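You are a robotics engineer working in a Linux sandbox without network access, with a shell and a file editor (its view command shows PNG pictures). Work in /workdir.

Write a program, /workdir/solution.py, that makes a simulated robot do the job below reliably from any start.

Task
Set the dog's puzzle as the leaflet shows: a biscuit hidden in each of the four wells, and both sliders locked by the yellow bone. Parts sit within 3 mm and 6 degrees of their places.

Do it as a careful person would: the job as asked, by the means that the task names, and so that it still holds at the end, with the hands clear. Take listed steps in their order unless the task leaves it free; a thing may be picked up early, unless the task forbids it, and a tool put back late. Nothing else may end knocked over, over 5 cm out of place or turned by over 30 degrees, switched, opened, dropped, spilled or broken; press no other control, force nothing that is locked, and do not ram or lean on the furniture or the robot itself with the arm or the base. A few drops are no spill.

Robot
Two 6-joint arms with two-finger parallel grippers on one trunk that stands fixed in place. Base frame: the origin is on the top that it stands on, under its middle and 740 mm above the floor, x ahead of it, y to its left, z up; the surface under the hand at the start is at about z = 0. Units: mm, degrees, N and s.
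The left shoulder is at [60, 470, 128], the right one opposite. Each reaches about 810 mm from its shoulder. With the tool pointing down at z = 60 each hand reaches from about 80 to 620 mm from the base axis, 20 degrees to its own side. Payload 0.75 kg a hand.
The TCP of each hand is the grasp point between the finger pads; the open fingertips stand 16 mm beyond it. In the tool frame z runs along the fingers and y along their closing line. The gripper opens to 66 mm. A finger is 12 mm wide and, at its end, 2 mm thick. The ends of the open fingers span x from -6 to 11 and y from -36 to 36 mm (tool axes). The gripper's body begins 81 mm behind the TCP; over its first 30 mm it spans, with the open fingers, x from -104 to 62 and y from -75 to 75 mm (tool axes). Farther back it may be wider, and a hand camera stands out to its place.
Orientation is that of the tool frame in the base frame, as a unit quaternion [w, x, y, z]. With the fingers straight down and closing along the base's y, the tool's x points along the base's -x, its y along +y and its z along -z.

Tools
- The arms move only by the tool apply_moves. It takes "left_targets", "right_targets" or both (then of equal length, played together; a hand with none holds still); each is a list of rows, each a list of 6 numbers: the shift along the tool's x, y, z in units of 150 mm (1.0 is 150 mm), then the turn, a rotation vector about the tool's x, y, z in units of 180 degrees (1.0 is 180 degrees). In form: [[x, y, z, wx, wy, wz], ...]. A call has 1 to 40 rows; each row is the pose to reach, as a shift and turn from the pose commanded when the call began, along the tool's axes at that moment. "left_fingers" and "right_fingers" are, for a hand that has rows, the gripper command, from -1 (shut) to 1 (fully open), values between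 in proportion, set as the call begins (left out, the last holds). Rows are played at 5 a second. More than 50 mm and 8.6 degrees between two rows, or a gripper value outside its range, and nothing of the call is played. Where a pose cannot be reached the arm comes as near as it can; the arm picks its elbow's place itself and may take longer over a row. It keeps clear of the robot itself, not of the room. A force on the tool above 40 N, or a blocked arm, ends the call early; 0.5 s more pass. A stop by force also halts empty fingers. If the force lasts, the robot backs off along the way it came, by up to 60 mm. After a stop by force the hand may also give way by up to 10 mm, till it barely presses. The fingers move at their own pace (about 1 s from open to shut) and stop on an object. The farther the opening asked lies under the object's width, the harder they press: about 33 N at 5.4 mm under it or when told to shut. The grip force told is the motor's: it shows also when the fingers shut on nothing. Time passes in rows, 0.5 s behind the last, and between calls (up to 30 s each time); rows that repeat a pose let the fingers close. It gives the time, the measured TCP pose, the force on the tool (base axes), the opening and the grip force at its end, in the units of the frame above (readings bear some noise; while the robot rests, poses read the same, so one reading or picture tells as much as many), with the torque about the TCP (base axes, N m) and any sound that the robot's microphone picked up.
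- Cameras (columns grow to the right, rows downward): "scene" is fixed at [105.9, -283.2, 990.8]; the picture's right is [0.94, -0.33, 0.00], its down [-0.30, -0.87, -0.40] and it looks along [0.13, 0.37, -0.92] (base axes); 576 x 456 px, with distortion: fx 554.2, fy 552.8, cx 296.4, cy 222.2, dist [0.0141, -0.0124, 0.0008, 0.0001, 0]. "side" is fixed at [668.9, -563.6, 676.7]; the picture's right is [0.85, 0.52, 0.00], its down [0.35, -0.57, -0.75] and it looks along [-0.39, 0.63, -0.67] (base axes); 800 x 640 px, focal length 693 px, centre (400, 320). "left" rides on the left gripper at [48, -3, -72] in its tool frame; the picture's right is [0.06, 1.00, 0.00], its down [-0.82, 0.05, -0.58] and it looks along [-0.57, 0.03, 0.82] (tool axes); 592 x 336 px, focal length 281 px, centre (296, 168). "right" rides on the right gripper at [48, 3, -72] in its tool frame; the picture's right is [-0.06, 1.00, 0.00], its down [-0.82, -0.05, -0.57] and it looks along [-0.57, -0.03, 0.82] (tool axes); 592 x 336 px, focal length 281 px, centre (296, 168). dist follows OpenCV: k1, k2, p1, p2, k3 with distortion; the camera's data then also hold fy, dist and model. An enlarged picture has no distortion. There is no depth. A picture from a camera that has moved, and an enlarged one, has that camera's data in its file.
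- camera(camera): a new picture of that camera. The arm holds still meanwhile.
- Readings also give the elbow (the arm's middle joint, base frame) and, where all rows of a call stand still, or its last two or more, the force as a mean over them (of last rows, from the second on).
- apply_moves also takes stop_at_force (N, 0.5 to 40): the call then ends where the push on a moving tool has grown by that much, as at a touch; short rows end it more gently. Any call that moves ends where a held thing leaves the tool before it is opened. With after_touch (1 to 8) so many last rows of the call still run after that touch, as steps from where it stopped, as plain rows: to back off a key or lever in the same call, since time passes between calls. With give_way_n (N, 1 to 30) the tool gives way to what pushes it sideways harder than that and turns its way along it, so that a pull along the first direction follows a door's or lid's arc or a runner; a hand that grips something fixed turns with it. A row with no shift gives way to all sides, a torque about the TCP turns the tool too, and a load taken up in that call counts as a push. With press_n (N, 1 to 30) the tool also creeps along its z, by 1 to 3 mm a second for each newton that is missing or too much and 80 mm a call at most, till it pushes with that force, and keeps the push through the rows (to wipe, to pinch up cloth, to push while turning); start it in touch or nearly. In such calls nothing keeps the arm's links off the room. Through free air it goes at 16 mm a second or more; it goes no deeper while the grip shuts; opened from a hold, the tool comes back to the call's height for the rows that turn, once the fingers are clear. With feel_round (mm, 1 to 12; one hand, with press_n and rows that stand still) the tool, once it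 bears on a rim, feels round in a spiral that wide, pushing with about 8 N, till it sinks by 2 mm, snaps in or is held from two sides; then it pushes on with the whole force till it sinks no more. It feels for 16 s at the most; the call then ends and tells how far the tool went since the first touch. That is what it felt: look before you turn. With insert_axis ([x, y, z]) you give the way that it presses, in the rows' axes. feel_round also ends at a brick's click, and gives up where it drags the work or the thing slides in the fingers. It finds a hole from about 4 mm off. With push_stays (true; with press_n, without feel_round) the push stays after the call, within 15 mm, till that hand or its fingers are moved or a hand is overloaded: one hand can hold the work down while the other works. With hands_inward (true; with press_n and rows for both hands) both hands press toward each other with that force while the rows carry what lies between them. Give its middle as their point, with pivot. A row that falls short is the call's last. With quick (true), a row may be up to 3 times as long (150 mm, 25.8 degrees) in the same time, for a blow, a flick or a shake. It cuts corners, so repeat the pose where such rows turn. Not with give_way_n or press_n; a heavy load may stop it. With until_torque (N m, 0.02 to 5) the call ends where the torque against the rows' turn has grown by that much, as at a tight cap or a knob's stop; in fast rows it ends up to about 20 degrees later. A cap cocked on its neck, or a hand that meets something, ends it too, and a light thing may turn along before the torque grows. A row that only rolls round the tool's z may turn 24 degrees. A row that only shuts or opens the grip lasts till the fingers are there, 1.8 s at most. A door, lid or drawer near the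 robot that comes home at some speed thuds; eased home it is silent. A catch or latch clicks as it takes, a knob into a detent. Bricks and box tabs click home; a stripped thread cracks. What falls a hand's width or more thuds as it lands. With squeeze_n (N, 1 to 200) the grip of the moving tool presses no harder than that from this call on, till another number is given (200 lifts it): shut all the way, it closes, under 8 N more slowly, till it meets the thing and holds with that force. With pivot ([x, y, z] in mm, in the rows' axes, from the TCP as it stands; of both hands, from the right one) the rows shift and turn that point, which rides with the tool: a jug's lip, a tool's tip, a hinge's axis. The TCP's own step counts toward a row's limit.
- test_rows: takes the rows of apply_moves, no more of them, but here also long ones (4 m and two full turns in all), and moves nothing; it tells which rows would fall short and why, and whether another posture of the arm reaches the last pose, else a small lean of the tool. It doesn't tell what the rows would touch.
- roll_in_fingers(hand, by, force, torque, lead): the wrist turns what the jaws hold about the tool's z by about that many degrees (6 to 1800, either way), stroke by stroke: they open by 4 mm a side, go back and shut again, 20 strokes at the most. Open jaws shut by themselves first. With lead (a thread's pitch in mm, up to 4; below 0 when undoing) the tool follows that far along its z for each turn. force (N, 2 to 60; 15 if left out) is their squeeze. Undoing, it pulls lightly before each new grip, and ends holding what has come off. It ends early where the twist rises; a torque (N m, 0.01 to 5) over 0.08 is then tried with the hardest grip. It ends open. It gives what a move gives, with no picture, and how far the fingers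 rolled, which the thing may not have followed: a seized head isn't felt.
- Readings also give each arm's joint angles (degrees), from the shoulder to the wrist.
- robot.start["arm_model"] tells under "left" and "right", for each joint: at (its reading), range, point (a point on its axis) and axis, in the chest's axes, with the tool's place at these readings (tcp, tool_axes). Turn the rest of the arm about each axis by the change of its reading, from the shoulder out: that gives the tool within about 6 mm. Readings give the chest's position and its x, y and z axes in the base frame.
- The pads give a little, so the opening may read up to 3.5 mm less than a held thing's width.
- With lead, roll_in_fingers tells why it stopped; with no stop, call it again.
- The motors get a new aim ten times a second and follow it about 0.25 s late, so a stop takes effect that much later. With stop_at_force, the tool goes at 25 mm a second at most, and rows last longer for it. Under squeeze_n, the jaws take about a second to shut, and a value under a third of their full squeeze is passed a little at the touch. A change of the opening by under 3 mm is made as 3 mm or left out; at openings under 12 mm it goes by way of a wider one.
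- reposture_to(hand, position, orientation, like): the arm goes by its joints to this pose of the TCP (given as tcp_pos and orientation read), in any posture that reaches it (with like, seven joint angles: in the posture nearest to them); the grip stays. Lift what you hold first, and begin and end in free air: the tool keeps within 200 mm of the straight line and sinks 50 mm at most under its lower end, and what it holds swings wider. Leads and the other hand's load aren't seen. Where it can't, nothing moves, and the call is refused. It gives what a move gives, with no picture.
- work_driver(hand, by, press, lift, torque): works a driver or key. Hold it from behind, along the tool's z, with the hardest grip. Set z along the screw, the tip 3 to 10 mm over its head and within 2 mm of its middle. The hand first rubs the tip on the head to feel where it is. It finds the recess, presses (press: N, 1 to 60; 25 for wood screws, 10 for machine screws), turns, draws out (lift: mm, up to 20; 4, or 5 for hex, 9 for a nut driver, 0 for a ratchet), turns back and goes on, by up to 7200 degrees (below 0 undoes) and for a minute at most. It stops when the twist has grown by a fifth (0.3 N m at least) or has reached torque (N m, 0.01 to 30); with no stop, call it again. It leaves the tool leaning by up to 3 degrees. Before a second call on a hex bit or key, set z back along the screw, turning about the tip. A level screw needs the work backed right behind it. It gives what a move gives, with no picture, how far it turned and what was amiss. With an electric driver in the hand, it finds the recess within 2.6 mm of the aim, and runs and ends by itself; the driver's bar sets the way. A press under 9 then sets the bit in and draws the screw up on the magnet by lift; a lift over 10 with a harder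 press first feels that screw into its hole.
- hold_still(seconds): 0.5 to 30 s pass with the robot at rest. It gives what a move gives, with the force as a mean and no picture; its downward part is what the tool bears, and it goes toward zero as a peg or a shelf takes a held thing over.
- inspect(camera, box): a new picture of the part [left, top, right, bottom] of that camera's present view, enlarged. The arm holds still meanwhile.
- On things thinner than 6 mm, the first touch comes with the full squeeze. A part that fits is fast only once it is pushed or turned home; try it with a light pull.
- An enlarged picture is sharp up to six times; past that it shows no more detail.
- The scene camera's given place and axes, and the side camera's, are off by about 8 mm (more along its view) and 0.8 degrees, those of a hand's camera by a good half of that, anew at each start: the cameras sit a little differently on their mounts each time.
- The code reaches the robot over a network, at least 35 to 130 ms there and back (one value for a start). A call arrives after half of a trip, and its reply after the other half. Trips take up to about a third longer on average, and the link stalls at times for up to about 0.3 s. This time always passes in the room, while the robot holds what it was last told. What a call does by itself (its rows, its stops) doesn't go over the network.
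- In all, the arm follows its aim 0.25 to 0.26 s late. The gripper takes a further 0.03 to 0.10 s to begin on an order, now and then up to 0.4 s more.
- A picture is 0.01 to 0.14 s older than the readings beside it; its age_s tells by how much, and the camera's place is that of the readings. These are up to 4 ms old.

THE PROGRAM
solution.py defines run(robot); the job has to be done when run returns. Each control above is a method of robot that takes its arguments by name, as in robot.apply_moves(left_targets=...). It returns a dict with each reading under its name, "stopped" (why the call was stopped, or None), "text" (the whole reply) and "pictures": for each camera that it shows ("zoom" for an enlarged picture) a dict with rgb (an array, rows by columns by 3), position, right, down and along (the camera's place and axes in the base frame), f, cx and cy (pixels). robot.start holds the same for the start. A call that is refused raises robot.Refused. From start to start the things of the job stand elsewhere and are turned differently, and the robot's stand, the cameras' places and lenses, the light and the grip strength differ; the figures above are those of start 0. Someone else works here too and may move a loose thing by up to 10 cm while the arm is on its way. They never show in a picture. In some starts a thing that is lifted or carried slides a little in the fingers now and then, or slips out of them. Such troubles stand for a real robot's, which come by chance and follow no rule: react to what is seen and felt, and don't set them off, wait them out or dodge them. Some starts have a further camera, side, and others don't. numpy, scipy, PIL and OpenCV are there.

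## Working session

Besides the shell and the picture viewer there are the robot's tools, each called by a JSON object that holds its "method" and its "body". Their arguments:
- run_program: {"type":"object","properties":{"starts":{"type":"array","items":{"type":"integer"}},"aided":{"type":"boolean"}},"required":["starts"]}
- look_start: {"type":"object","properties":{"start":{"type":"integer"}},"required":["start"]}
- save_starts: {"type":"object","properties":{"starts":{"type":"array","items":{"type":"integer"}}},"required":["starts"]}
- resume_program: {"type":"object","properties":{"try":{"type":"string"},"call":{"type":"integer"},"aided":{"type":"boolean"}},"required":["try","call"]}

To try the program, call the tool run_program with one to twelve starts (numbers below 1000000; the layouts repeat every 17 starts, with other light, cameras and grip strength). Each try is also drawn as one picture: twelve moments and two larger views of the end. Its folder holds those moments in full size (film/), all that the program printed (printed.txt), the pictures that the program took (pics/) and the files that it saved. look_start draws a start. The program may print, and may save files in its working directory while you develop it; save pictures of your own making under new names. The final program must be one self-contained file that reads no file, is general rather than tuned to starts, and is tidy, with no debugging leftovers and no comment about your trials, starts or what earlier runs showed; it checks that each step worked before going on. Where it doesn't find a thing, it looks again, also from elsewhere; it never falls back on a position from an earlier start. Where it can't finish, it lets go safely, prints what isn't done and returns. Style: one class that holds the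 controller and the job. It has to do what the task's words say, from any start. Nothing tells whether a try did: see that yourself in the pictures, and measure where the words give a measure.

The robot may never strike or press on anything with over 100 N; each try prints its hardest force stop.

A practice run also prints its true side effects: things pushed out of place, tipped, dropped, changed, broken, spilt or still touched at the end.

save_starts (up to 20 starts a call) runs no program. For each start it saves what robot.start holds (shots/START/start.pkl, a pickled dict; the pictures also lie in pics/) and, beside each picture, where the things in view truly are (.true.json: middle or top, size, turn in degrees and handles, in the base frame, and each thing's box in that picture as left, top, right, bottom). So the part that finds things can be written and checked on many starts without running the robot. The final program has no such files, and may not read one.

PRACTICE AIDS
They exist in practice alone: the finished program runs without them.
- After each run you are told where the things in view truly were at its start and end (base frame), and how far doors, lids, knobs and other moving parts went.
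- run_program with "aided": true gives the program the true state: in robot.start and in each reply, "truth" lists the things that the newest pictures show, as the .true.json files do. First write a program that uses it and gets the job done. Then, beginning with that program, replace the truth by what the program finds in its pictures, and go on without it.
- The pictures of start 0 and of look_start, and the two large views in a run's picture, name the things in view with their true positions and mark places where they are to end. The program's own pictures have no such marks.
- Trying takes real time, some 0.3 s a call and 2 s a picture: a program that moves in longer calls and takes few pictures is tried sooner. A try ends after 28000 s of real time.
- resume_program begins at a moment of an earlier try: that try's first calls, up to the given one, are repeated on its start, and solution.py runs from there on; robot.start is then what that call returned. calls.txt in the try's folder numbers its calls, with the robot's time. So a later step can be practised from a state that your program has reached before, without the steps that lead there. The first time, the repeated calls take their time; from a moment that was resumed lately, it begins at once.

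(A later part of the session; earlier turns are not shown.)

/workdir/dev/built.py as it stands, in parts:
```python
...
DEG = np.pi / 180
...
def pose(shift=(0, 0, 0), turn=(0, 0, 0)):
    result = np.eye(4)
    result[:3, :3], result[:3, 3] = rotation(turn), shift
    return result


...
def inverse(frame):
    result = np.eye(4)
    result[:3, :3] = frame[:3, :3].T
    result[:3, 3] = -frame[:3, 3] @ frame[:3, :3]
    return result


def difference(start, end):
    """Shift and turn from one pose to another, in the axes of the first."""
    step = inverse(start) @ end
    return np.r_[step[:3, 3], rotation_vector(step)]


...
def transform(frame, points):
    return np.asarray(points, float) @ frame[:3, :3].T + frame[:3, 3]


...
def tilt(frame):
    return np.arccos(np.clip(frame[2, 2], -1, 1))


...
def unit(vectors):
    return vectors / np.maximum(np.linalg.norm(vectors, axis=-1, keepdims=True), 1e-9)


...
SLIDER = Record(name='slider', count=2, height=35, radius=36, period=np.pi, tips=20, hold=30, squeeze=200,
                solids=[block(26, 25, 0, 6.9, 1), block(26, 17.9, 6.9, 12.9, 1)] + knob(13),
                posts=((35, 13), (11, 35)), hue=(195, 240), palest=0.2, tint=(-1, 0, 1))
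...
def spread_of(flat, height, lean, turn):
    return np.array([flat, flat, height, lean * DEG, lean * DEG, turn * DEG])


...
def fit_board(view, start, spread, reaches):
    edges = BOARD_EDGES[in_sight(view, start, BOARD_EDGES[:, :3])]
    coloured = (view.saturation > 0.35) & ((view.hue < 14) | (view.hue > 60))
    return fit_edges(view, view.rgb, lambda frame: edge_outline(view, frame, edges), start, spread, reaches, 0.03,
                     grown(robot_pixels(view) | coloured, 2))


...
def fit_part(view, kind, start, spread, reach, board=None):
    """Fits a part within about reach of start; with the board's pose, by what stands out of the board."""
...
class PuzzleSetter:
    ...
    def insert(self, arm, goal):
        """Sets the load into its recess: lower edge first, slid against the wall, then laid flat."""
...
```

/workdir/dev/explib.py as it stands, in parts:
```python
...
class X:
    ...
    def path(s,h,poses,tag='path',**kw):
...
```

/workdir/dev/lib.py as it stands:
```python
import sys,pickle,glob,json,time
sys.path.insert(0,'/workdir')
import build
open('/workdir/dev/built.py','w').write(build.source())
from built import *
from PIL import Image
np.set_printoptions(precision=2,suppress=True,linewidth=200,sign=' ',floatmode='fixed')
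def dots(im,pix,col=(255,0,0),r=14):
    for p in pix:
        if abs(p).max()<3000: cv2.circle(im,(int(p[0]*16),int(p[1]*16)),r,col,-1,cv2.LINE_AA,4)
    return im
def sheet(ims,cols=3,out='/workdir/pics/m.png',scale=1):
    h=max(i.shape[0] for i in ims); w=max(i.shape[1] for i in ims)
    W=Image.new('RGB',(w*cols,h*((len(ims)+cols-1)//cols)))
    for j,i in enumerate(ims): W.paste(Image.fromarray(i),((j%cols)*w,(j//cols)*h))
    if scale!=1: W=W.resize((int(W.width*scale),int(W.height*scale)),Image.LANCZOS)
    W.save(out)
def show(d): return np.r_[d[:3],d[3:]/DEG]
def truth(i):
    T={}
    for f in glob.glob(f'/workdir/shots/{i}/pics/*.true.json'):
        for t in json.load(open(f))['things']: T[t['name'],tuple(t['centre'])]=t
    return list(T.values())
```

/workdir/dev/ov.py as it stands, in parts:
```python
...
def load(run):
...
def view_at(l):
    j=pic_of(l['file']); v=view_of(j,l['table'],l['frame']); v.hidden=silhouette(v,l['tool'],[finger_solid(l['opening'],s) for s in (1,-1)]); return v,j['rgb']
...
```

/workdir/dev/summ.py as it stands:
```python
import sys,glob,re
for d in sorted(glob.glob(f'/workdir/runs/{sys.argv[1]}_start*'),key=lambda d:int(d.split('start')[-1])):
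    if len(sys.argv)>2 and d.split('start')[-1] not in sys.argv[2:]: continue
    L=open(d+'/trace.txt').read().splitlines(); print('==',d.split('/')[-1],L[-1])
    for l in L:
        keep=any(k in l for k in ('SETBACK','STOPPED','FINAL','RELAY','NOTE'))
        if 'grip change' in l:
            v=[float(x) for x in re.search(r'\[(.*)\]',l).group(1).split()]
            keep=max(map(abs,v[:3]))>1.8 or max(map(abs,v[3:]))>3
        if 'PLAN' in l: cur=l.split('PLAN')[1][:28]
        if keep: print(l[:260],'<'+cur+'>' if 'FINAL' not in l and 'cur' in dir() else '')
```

```bash
cd /workdir && python3 dev/summ.py 014 | grep -v "cover is not where" | grep -v FINAL| cut -c1-200; grep -n "PLAN slider" runs/014_start15/trace.txt; awk '$1>=262' runs/014_start15/trace.txt | grep -v "boardfit\|fit slider" | cut -c1-150 | head -70
```

```text
== 014_start1  446  622.5 END cpu 46
  47   84.4     grip change [0.1 1.2 -4.9 4.5 0.3 0.0] 25.2 < biscuit right [1 -150] -> [>
 115  163.1     grip change [-0.1 -0.1 0.4 2.7 -3.1 -0.0] 25.3 < biscuit right [312 -193] ->>
== 014_start2  422  606.8 END cpu 45
 139  192.6     grip change [-0.2 -0.2 0.4 3.9 -3.0 -0.0] 25.0 < biscuit right [158 -221] ->>
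== 014_start7  381  563.1 END cpu 21
  77  122.1 SETBACK in carry : the board is out of sight < biscuit left [270 100] -> [>
 230  333.9 SETBACK in pick : the slider needs another grip < slider left [425 131] -> [5>
== 014_start8  360  482.2 END cpu 17
== 014_start9  371  501.1 END cpu 17
 229  305.2     grip change [1.9 3.7 1.4 4.5 -2.5 -0.6] 17.9 < slider right [378 84] -> [5>
 315  418.4 PLAN square cover left [361 290] -> [170 0] RELAY yaw 285 lean 0 cost 8.2 < square cover left [361 290]>
 354  475.6     grip change [-1.8 -0.9 -2.5 1.0 1.3 0.3] 17.9 < square cover right [169 1] >
== 014_start10  427  717.2 END cpu 48
== 014_start11  339  459.0 END cpu 16
== 014_start12  356  516.4 END cpu 16
 153  218.6 SETBACK in pick : the slider needs another grip < slider left [512 150] -> [->
== 014_start13  410  575.6 END cpu 21
 125  180.6 PLAN biscuit left [255 293] -> [130 0] RELAY yaw 315 lean 0 cost 9.3 < biscuit left [255 293] -> [>
 204  293.5 SETBACK in pick : the slider is no longer where it was < slider right [367 -312] -> >
 391  550.7     grip change [3.5 0.3 1.6 -0.4 -7.1 -0.3] 17.9 < square cover right [371 97]>
== 014_start14  408  605.6 END cpu 18
  71  110.2     grip change [-0.2 0.0 4.0 0.0 0.9 -0.0] 25.2 < biscuit right [237 -250] ->>
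 194  271.7 SETBACK in pick : the slider needs another grip < slider right [20 -121] -> [>
 214  301.1     grip change [2.4 -0.3 1.0 -0.9 -4.0 -0.2] 18.5 < slider right [23 -124] -> [>
 264  380.5     grip change [-0.4 2.6 2.2 3.9 4.4 -0.0] 18.5 < slider left [159 278] -> [5>
 274  393.4     grip change [0.4 -2.4 1.6 -4.7 0.7 -0.6] 17.7 < slider left [159 278] -> [5>
 279  399.9     grip change [-1.7 -0.1 0.3 -1.1 3.9 0.5] 17.7 < slider left [159 278] -> [5>
== 014_start15  307  442.9 END cpu 19
 161  227.9     grip change [-0.0 -0.0 0.7 4.9 -3.3 -0.0] 25.1 < biscuit right [157 -282] ->>
 219  301.6     grip change [-1.4 -1.2 -2.2 -2.2 -0.4 0.3] 18.9 < slider left [37 226] -> [-5>
 300  432.5 SETBACK in inspect : the second slider does not lie in its place < slider right [-36 -195] -> >
== 014_start16  374  586.5 END cpu 23
 122  173.2 PLAN biscuit right [15 -121] -> [150 0] RELAY yaw 135 lean 0 cost 9.3 < biscuit right [15 -121] -> >
 229  350.8     grip change [0.2 2.7 0.6 2.4 1.4 -1.5] 17.8 < slider left [82 -105] -> [5>
 258  399.8 SETBACK in pick : the bone is no longer where it was < bone left [15 282] -> [0 -4>
 320  486.5 PLAN square cover right [4 -223] -> [170 0] RELAY yaw 180 lean 0 cost 8.2 < square cover right [4 -223]>
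235: 193  261.1 PLAN slider left [37 226] -> [-56 -40]  yaw 210 lean 0 cost 0.6
290: 238  334.0 PLAN slider right [-36 -195] -> [56 -40]  yaw 300 lean 10 cost 1.6
 267  377.9     settle True 6 calls miss [0.3 0.8 0.9] [-0.4 0.2 0.0]
 268  377.9     grip change [-0.0 -0.2 -0.2 0.2 0.1 -0.1] 18.9
 268  377.9     board True [-0.1 -0.1 -0.4 -0.0 -0.3 0.0]
 269  379.8     stage at [2.4 1.5 5.2] rot [6.3 -0.3 -0.2] way [-0.0 -1.0 -0.0] lead [0.1 1.3 0.3 -0.0 -1.1 0.0]
 270  381.2     stage at [1.9 -3.6 5.4] rot [6.7 -0.1 -0.3] way [-0.0 -1.0 -0.0] lead [-0.2 -0.7 0.1 -0.1 -0.7 0.5]
 271  382.4     stage at [1.6 -2.2 4.5] rot [7.2 -0.0 -0.3] way [-0.0 -1.0 -0.0] lead [-0.2 1.8 -0.1 -0.2 -0.2 0.5]
 272  386.4     stage at [1.3 -0.1 2.3] rot [0.3 -0.1 -0.2] way [-0.0 -1.0 -0.0] lead [0.2 1.7 -0.7 -0.1 -0.1 0.1]
 273  386.4     grip change [-0.0 -0.1 0.3 0.1 0.3 0.3] 18.9
 273  386.4     board True [0.0 0.2 -0.2 -0.1 -0.2 -0.0]
 273  386.4     seen at [1.2 -1.6 2.1] rot [0.2 -0.7 0.0] way [-0.0 -1.0 -0.0] lead [0.3 1.9 -1.1 -0.3 0.0 0.5]
 275  388.8       glide 18 miss [-1.2 -0.1 -11.1] stretch 0.84
 277  391.2       glide 18 miss [-1.0 -2.2 -3.2] stretch 0.84
 278  392.8       travel 20 miss [1.0 -2.7 -0.4] low 116 stretch 0.82
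 279  392.8     board True [-2.0 -0.4 -0.1 -0.0 -0.2 0.2]
 279  392.8   INSPECT slider share 0.98 n 44 [-1.1 -0.7 -0.1 0.0 -0.0 -0.4] true [0.7 -5.2 4.5] tilt 11 yaw 1
 280  395.3       travel 36 miss [-0.4 2.5 -2.0] low 195 stretch 0.87
 281  395.3     board True [-1.1 -0.8 -1.5 -0.3 -0.1 0.2]
 283  400.5       travel 14 miss [-0.2 -1.6 0.1] low 74 stretch 0.86
 283  400.5     settle True 0 calls miss [-0.2 -1.6 2.1] [0.0 0.1 -0.3]
 284  402.3       glide 7 miss [0.1 -2.2 -1.7] stretch 0.85
 284  402.3     settle True 0 calls miss [0.1 -2.2 -1.7] [-0.0 0.1 0.1]
 285  406.1       glide 6 miss [-15.0 7.5 6.3] stretch 0.81
 286  407.5       glide 10 miss [-12.3 6.1 3.1] stretch 0.81
 287  408.7       glide 10 miss [-2.6 1.6 -0.4] stretch 0.81
 289  411.2     settle True 4 calls miss [-1.0 0.2 -0.6] [0.1 -0.0 0.2]
 290  412.6       glide 7 miss [5.6 -4.9 -4.6] stretch 0.82
 291  413.8       glide 18 miss [2.5 -2.4 -4.0] stretch 0.83
 293  417.0       travel 20 miss [2.9 -3.8 2.1] low 118 stretch 0.80
 294  417.0     board True [47.4 -12.9 0.4 -0.1 -0.1 15.4]
 294  417.0   INSPECT slider share 0.00 n 0 [-0.0 0.0 -0.0 0.0 0.0 0.0] true [-51.3 -9.6 5.5] tilt 11 yaw -19
 295  420.0       travel 20 miss [19.0 -11.8 -4.4] low 148 stretch 0.92
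 296  420.0     board True [-0.8 0.2 1.5 0.1 0.0 0.2]
 296  420.0   INSPECT slider share 0.00 n 0 [0.0 -0.0 0.0 0.0 0.0 0.0] true [-51.3 -9.6 5.5] tilt 11 yaw -19
 297  424.5       travel 20 miss [0.8 -0.8 -7.7] low 144 stretch 0.92
 298  424.5     board True [0.1 -0.9 1.2 0.1 0.0 0.1]
 298  424.5   INSPECT slider share 0.00 n 0 [0.0 -0.0 0.0 0.0 0.0 0.0] true [-51.3 -9.6 5.5] tilt 11 yaw -19
 299  432.5       travel 20 miss [7.9 -5.9 0.8] low 152 stretch 0.92
 300  432.5     board True [0.2 1.4 1.2 0.1 -0.1 -0.0]
 300  432.5   INSPECT slider share 0.00 n 0 [-0.0 0.0 0.0 0.0 0.0 0.0] true [-51.3 -9.6 5.5] tilt 11 yaw -19
 300  432.5 SETBACK in inspect : the second slider does not lie in its place
 302  437.8       travel 36 miss [-0.9 -3.1 6.5] low 253 stretch 0.64
 304  437.8 SURVEY board [267.5 17.8 -19.6] leaflet [-106.0 33.0 90.0 0.9] ['sq[351 -133]', 'ro[142 268]', 'bo[251 306]']
 305  441.7       travel 36 miss [1.6 1.2 0.2] low 247 stretch 0.64
 306  442.9       travel 36 miss [1.9 -1.3 0.8] low 248 stretch 0.64
 307  442.9 FINAL sl[-0.7 1.5 0.5] tilt 0 yaw 0 | sl[-51.3 -9.6 5.5] tilt 11 yaw -19 | bo[-111.7 305.8 -29.0] tilt 0 yaw 81 | ro[-150.4 147.5 -29.0] t
 307  442.9 END cpu 19
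```

```bash
cd /workdir && python3 dev/ov.py 014_start15 268 273 279 294 014_start7 77 230; grep -B12 "SETBACK in carry" runs/014_start7/trace.txt | cut -c1-160;  grep -h "seen at" runs/01[34]*/trace.txt | sed 's/lead.*//' | awk '{print $7}' | tr -d ']' | sort -n | tr '\n' ' '
```

```text
  69  112.4       glide 7 miss [-1.2 2.1 -2.0] stretch 0.60
  70  112.4       fit biscuit share 0.79 n 99 match 0.97 seen 0.99 [-0.4 0.2 0.3 -0.2 -0.1 0.0]
  71  113.7     settle True 1 calls miss [-0.2 0.3 -0.3] [0.6 0.3 0.1]
  74  117.1       fit biscuit share 0.99 n 91 match 0.98 seen 0.93 [0.7 0.6 0.5 -0.1 -0.1 -0.0]
  74  117.1   picked span 25.7 grip err [-0.3 0.6 1.1 -0.4 -0.3 -0.1]
  75  119.3       glide 18 miss [-0.2 -0.1 -1.0] stretch 0.64
  76  122.1       travel 28 miss [-0.3 1.3 -6.3] low 84 stretch 0.87
  77  122.1       fitbis 1 share 0.86 n 80
  77  122.1     grip change [-0.1 0.1 -0.1 -0.1 -0.1 -0.0] 25.7
  77  122.1       boardfit share 0.77 n 301 [0.1 0.1 0.1 0.1 0.1 0.1]
  77  122.1       boardfit share 0.77 n 301 [0.1 0.1 0.1 0.1 0.1 0.1]
  77  122.1     board False [0.0 0.0 -0.1 -0.2 0.2 -0.0]
  77  122.1 SETBACK in carry : the board is out of sight
-3.1 -2.7 -2.4 -2.3 -1.6 -1.5 -1.4 -1.4 -1.0 -1.0 -0.9 -0.8 -0.8 -0.8 -0.7 -0.7 -0.6 -0.6 -0.6 -0.6 -0.5 -0.5 -0.5 -0.5 -0.4 -0.4 -0.4 -0.4 -0.2 -0.2 -0.2 -0.2 -0.2 -0.2 -0.2 -0.2 -0.2 -0.1 -0.1 -0.1 -0.0 -0.0 -0.0 0.0 0.0 0.1 0.1 0.1 0.2 0.2 0.3 0.3 0.3 0.3 0.4 0.4 0.4 0.4 0.4 0.4 0.5 0.5 0.5 0.7 0.7 0.7 0.8 0.8 0.8 0.8 0.8 0.9 0.9 1.1 1.2 1.2 1.4 1.5 1.5 1.9 2.1 2.1 2.3 3.4 6.6 
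```

View /workdir/pics/m.png

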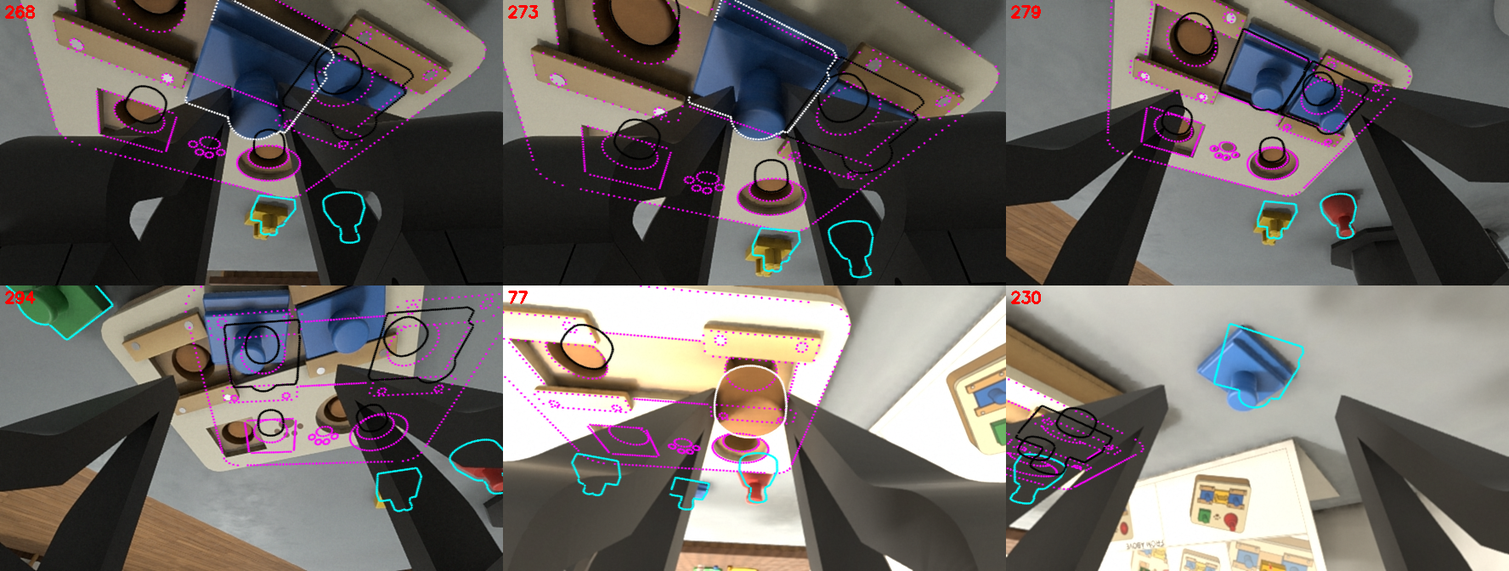

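```bash
cd /workdir && cat > /tmp/t.py <<'EOF'
import sys; sys.path.insert(0,'/workdir/dev')
from ov import *
L,m=load('014_start15'); ims=[]
for c in (273,279):
    v,im=view_at(L[c]); ims.append(cv2.resize(im[:220,150:470],None,fx=2.4,fy=2.4,interpolation=cv2.INTER_CUBIC))
    print(transform(inverse(L[c]['board']),v.frame[:3,3]))
sheet(ims,2)
EOF
python3 /tmp/t.py; awk '$1>=238 && $1<=279' runs/014_start15/trace.txt | grep "fit slider\|picked\|boardfit" | cut -c1-150; grep "CAL" runs/014_start15/trace.txt; grep -h -A9 "seen at .* \(1\.[4-9]\|[2-9]\.[0-9]\)\] rot\|seen at .* -[2-9]\.[0-9]\] rot" runs/01[34]*/trace.txt | grep "seen\|INSPECT" | sed 's/lead.*//'
```

```text
[ 27.13 -94.10 134.36]
[  42.02 -120.85  200.04]
 238  334.0       boardfit share 1.00 n 510 [0.1 0.1 0.1 0.1 0.1 0.0]
 238  334.0       fit slider share 0.97 n 61 match 0.73 seen 1.00 [-0.3 0.2 -0.3 -0.0 -0.0 -0.1]
 244  348.6       fit slider share 0.97 n 97 match 0.99 seen 0.85 [-0.9 -0.7 -2.4 0.2 0.2 -0.1]
 248  352.9       fit slider share 0.99 n 73 match 0.99 seen 0.93 [-0.2 -0.3 -2.6 0.1 0.3 -0.6]
 255  359.8       fit slider share 0.93 n 38 match 0.99 seen 0.79 [0.3 0.4 -2.5 -0.1 0.2 0.4]
 255  359.8   picked span 18.9 grip err [0.8 -1.5 0.8 -0.3 -0.4 0.7]
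 258  367.5       fit slider share 0.96 n 68 match 0.97 seen 0.80 [0.1 -0.5 -0.7 -0.3 0.3 -0.1]
 258  367.5       boardfit share 0.98 n 278 [0.1 0.1 0.1 0.1 0.1 0.1]
 261  370.6       fit slider share 0.95 n 62 match 0.95 seen 0.76 [0.1 0.2 -0.1 0.4 0.1 0.4]
 261  370.6       boardfit share 0.97 n 302 [0.1 0.1 0.1 0.1 0.1 0.0]
 268  377.9       fit slider share 0.95 n 61 match 0.96 seen 0.74 [-0.0 -0.2 -0.2 0.2 0.1 -0.1]
 268  377.9       boardfit share 0.97 n 294 [0.1 0.1 0.1 0.1 0.1 0.1]
 273  386.4       fit slider share 0.84 n 21 match 0.91 seen 0.81 [-0.0 -0.1 0.3 0.1 0.3 0.3]
 273  386.4       boardfit share 0.95 n 243 [0.1 0.1 0.1 0.1 0.1 0.0]
 279  392.8       boardfit share 0.99 n 490 [0.1 0.1 0.1 0.1 0.1 0.1]
 279  392.8       fit slider share 0.98 n 44 match 0.87 seen 0.90 [-1.1 -0.7 -0.1 0.0 -0.0 -0.4]
  25   49.5 CAL left [0.6 -0.3 0.1 -2.2 1.9 -3.9] [0.8 0.1 -0.1 0.2 0.0 0.0]
  25   49.5 CAL right [0.3 -0.5 -0.3 -1.5 1.8 -1.9] [0.4 -0.3 -0.1 -0.2 -0.0 0.0]
 334  463.7     seen at [0.8 0.9 1.4] rot [-0.5 -0.4 0.0] way [0.7 0.7 0.0] 
 339  469.0       fit round cover share 0.93 n 90 match 0.86 seen 1.00 [0.2 0.5 0.2 -0.2 0.0 0.0]
 339  469.0   INSPECT round cover share 0.93 n 90 [0.2 0.5 0.2 -0.2 0.0 0.0] true [0.0 1.0 0.0] tilt 0 yaw -0
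 292  402.7     seen at [-0.9 -0.6 1.5] rot [0.2 -0.2 0.1] way [-1.0 1.0 0.0] 
 297  407.4       fit bone share 0.90 n 93 match 0.94 seen 1.00 [-0.5 0.4 0.1 0.0 -0.0 0.5]
 297  407.4   INSPECT bone share 0.90 n 93 [-0.5 0.4 0.1 0.0 -0.0 0.5] true [-0.7 -0.3 0.0] tilt 0 yaw 0
 334  449.2     seen at [-1.0 -0.2 3.4] rot [-3.5 0.4 0.4] way [0.0 1.0 0.0] 
 339  454.3       fit round cover share 0.89 n 86 match 0.85 seen 1.00 [-0.4 0.2 0.0 -0.1 0.1 0.0]
 339  454.3   INSPECT round cover share 0.89 n 86 [-0.4 0.2 0.0 -0.1 0.1 0.0] true [-0.2 -0.3 0.0] tilt 0 yaw -0
 366  499.6     seen at [2.9 1.8 -2.3] rot [0.1 0.1 -0.1] way [1.0 -1.0 0.0] 
 371  505.4       fit square cover share 0.61 n 65 match 0.85 seen 1.00 [0.3 -1.0 -0.1 0.0 0.0 -0.2]
 371  505.4   INSPECT square cover share 0.61 n 65 [0.3 -1.0 -0.1 0.0 0.0 -0.2] true [0.5 -1.1 0.0] tilt 0 yaw 0
 288  423.2     seen at [0.4 1.8 -3.1] rot [0.4 0.0 -0.1] way [-1.0 -1.0 0.0] 
 293  428.1       fit bone share 0.94 n 100 match 0.94 seen 1.00 [-1.1 -1.4 0.3 -0.0 -0.1 -0.3]
 293  428.1   INSPECT bone share 0.94 n 100 [-1.1 -1.4 0.3 -0.0 -0.1 -0.3] true [-1.5 -1.1 0.0] tilt 0 yaw 0
 317  459.2     seen at [0.9 2.3 1.5] rot [-0.8 0.4 0.0] way [0.7 0.7 0.0] 
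 321  463.5       fit round cover share 0.89 n 79 match 0.85 seen 1.00 [0.2 0.9 -0.3 -0.0 -0.0 0.0]
 321  463.5   INSPECT round cover share 0.89 n 79 [0.2 0.9 -0.3 -0.0 -0.0 0.0] true [0.4 1.6 0.0] tilt 0 yaw -0
 391  550.7     seen at [-1.7 -0.1 1.9] rot [0.9 6.9 -0.1] way [1.0 -1.0 0.0] 
 395  554.8       fit square cover share 0.97 n 117 match 0.99 seen 0.88 [0.1 0.0 -0.0 0.6 0.0 0.0]
 397  556.0       fit square cover share 0.97 n 111 match 0.99 seen 0.89 [-0.1 0.0 0.1 0.2 -0.0 -0.0]
 264  380.5     seen at [-0.2 -2.5 6.6] rot [-4.1 -4.5 0.1] way [0.0 1.0 0.0] 
 269  385.8       fit slider share 0.98 n 114 match 0.98 seen 0.81 [0.1 -0.1 -0.0 0.1 -0.5 -0.1]
 274  393.4     seen at [-2.4 0.0 2.3] rot [4.2 -0.6 -0.5] way [0.0 1.0 0.0] 
 279  399.9       fit slider share 0.56 n 64 match 0.94 seen 0.80 [0.1 -0.0 0.1 -0.1 -0.1 0.0]
 279  399.9       fit slider share 0.90 n 100 match 0.97 seen 0.78 [-1.7 -0.1 0.3 -1.1 3.9 0.5]
 288  411.5     seen at [1.3 -0.2 2.1] rot [0.0 -0.7 0.1] way [0.0 1.0 0.0] 
 293  416.6       fit slider share 0.85 n 135 match 0.97 seen 1.00 [1.9 0.2 0.1 -0.0 0.2 -0.3]
 293  416.6   INSPECT slider share 0.85 n 135 [1.9 0.2 0.1 -0.0 0.2 -0.3] true [1.3 0.6 0.5] tilt 0 yaw 0
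 219  301.6     seen at [-4.4 -0.7 -2.7] rot [-2.0 -0.4 0.4] way [0.0 1.0 0.0] 
 224  307.1       fit slider share 0.74 n 116 match 0.95 seen 1.00 [-3.2 0.0 -0.5 0.1 -0.1 0.0]
 224  307.1   INSPECT slider share 0.74 n 116 [-3.2 0.0 -0.5 0.1 -0.1 0.0] true [-2.0 0.2 0.5] tilt 0 yaw 0
 273  386.4     seen at [1.2 -1.6 2.1] rot [0.2 -0.7 0.0] way [-0.0 -1.0 -0.0] 
 279  392.8       fit slider share 0.98 n 44 match 0.87 seen 0.90 [-1.1 -0.7 -0.1 0.0 -0.0 -0.4]
 279  392.8   INSPECT slider share 0.98 n 44 [-1.1 -0.7 -0.1 0.0 -0.0 -0.4] true [0.7 -5.2 4.5] tilt 11 yaw 1
 361  485.1     seen at [2.7 0.4 -2.4] rot [-0.0 -0.7 -0.3] way [1.0 -1.0 0.0] 
 366  490.4       fit square cover share 0.46 n 72 match 0.90 seen 1.00 [0.5 0.8 -0.0 0.0 0.0 0.2]
 366  490.4   INSPECT square cover share 0.46 n 72 [0.5 0.8 -0.0 0.0 0.0 0.2] true [1.0 -0.1 0.0] tilt 0 yaw 0
```

View /workdir/pics/m.png

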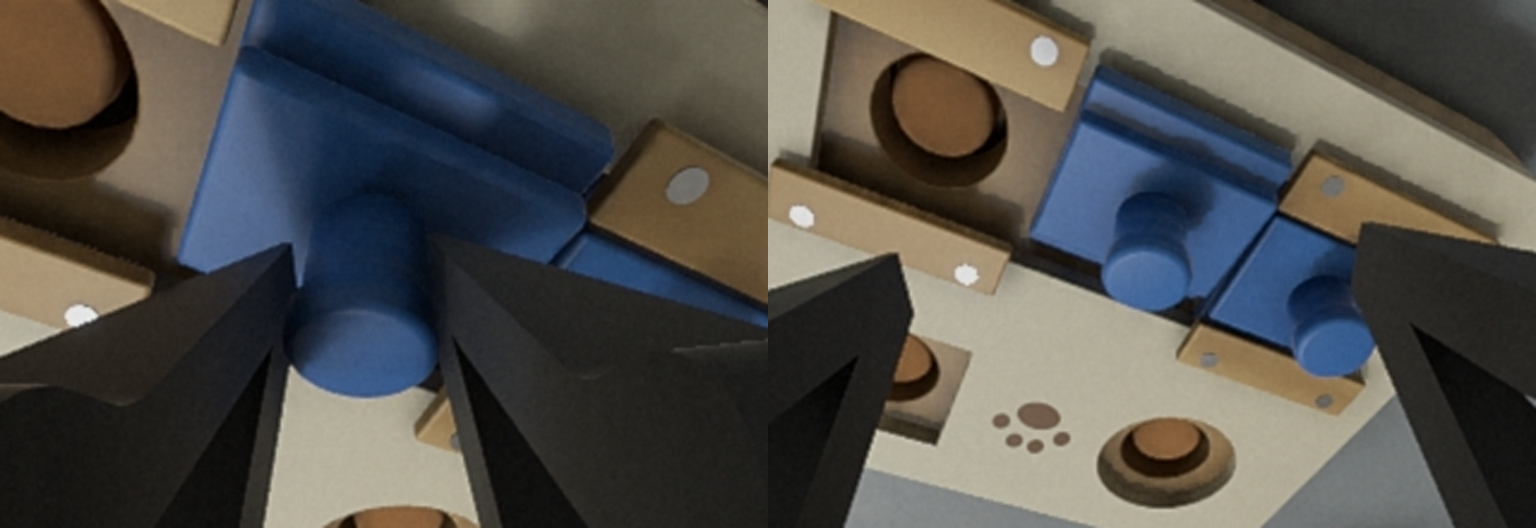

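```bash
cd /workdir && cat > /tmp/t.py <<'EOF'
import sys; sys.path.insert(0,'/workdir/dev')
from ov import *
L,m=load('014_start15'); ims=[]
for c in (258,261,268,273):
    l=L[c]; v,im=view_at(l); P=l['tool']@l['held'][1]
    ray=unit(P[:3,3]-v.frame[:3,3])
    for d in (0,-6):
        f=fit_part(v,SLIDER,pose(ray*d)@P,spread_of(4,4,4,4),3); print(c,d,show(difference(P,f.pose)),round(f.share,2),f.count,np.sqrt(np.diag(f.doubt))[:3])
    b=fit_board(v,l['board'],spread_of(8,8,3,4),(9,6,4,2,2)); print('  board',show(difference(l['board'],b.pose)),b.share)
for c in (244,248,255):
    l=L[c]; v,im=view_at(l); P=[p for n,p in l['loose'] if n=='slider'][0]
    f=fit_part(v,SLIDER,P,spread_of(10,10,2,4),3); print(c,f.pose[:3,3],tilt(f.pose)/DEG,round(f.share,2),f.count,np.sqrt(np.diag(f.doubt))[:3])
EOF
python3 /tmp/t.py; python3 dev/ov.py 014_start15 244 248 255 258 261 268
```

```text
258 0 [ 0.02 -0.49 -1.21  0.58  1.20 -0.40] 0.98 109 [ 0.07  0.08  0.28]
258 -6 [ 0.01 -0.50 -1.16  0.46  1.17 -0.40] 0.98 109 [ 0.07  0.08  0.28]
  board [ 1.36 -0.64  0.24 -0.06 -0.31 -0.50] 0.9697986577181208
261 0 [ 0.02  0.18 -0.68  1.54  0.79  0.17] 0.87 99 [ 0.07  0.09  0.35]
261 -6 [ 0.02  0.17 -0.60  1.35  0.73  0.19] 0.87 99 [ 0.07  0.09  0.26]
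  board [ 1.03 -0.08 -0.16  0.04 -0.17 -0.09] 0.9523809523809523
268 0 [-0.06 -0.20 -0.59  0.81  0.55 -0.32] 0.85 93 [ 0.07  0.09  0.25]
268 -6 [-0.05 -0.20 -0.56  0.79  0.53 -0.30] 0.86 99 [ 0.06  0.09  0.25]
  board [-0.12 -0.13 -0.18  0.01 -0.04 -0.01] 0.9452887537993921
273 0 [ 0.85  1.88  3.41 -1.68 -3.48  2.03] 0.85 93 [ 0.14  0.08  0.35]
273 -6 [ 0.94  1.91  3.82 -2.40 -4.00  2.15] 0.84 92 [ 0.14  0.08  0.35]
  board [ 0.01  0.18  0.13 -0.03  0.12 -0.02] 0.9523809523809523
244 [ -34.76 -195.67   -2.72] 0.8992559759815106 0.97 73 [ 0.24  0.40  0.62]
248 [ -34.53 -195.32   -3.01] 0.882511767379833 0.98 89 [ 0.07  0.19  0.20]
255 [ -34.84 -195.48   -2.98] 0.8074649533995969 0.98 40 [ 0.15  0.26  0.31]
```

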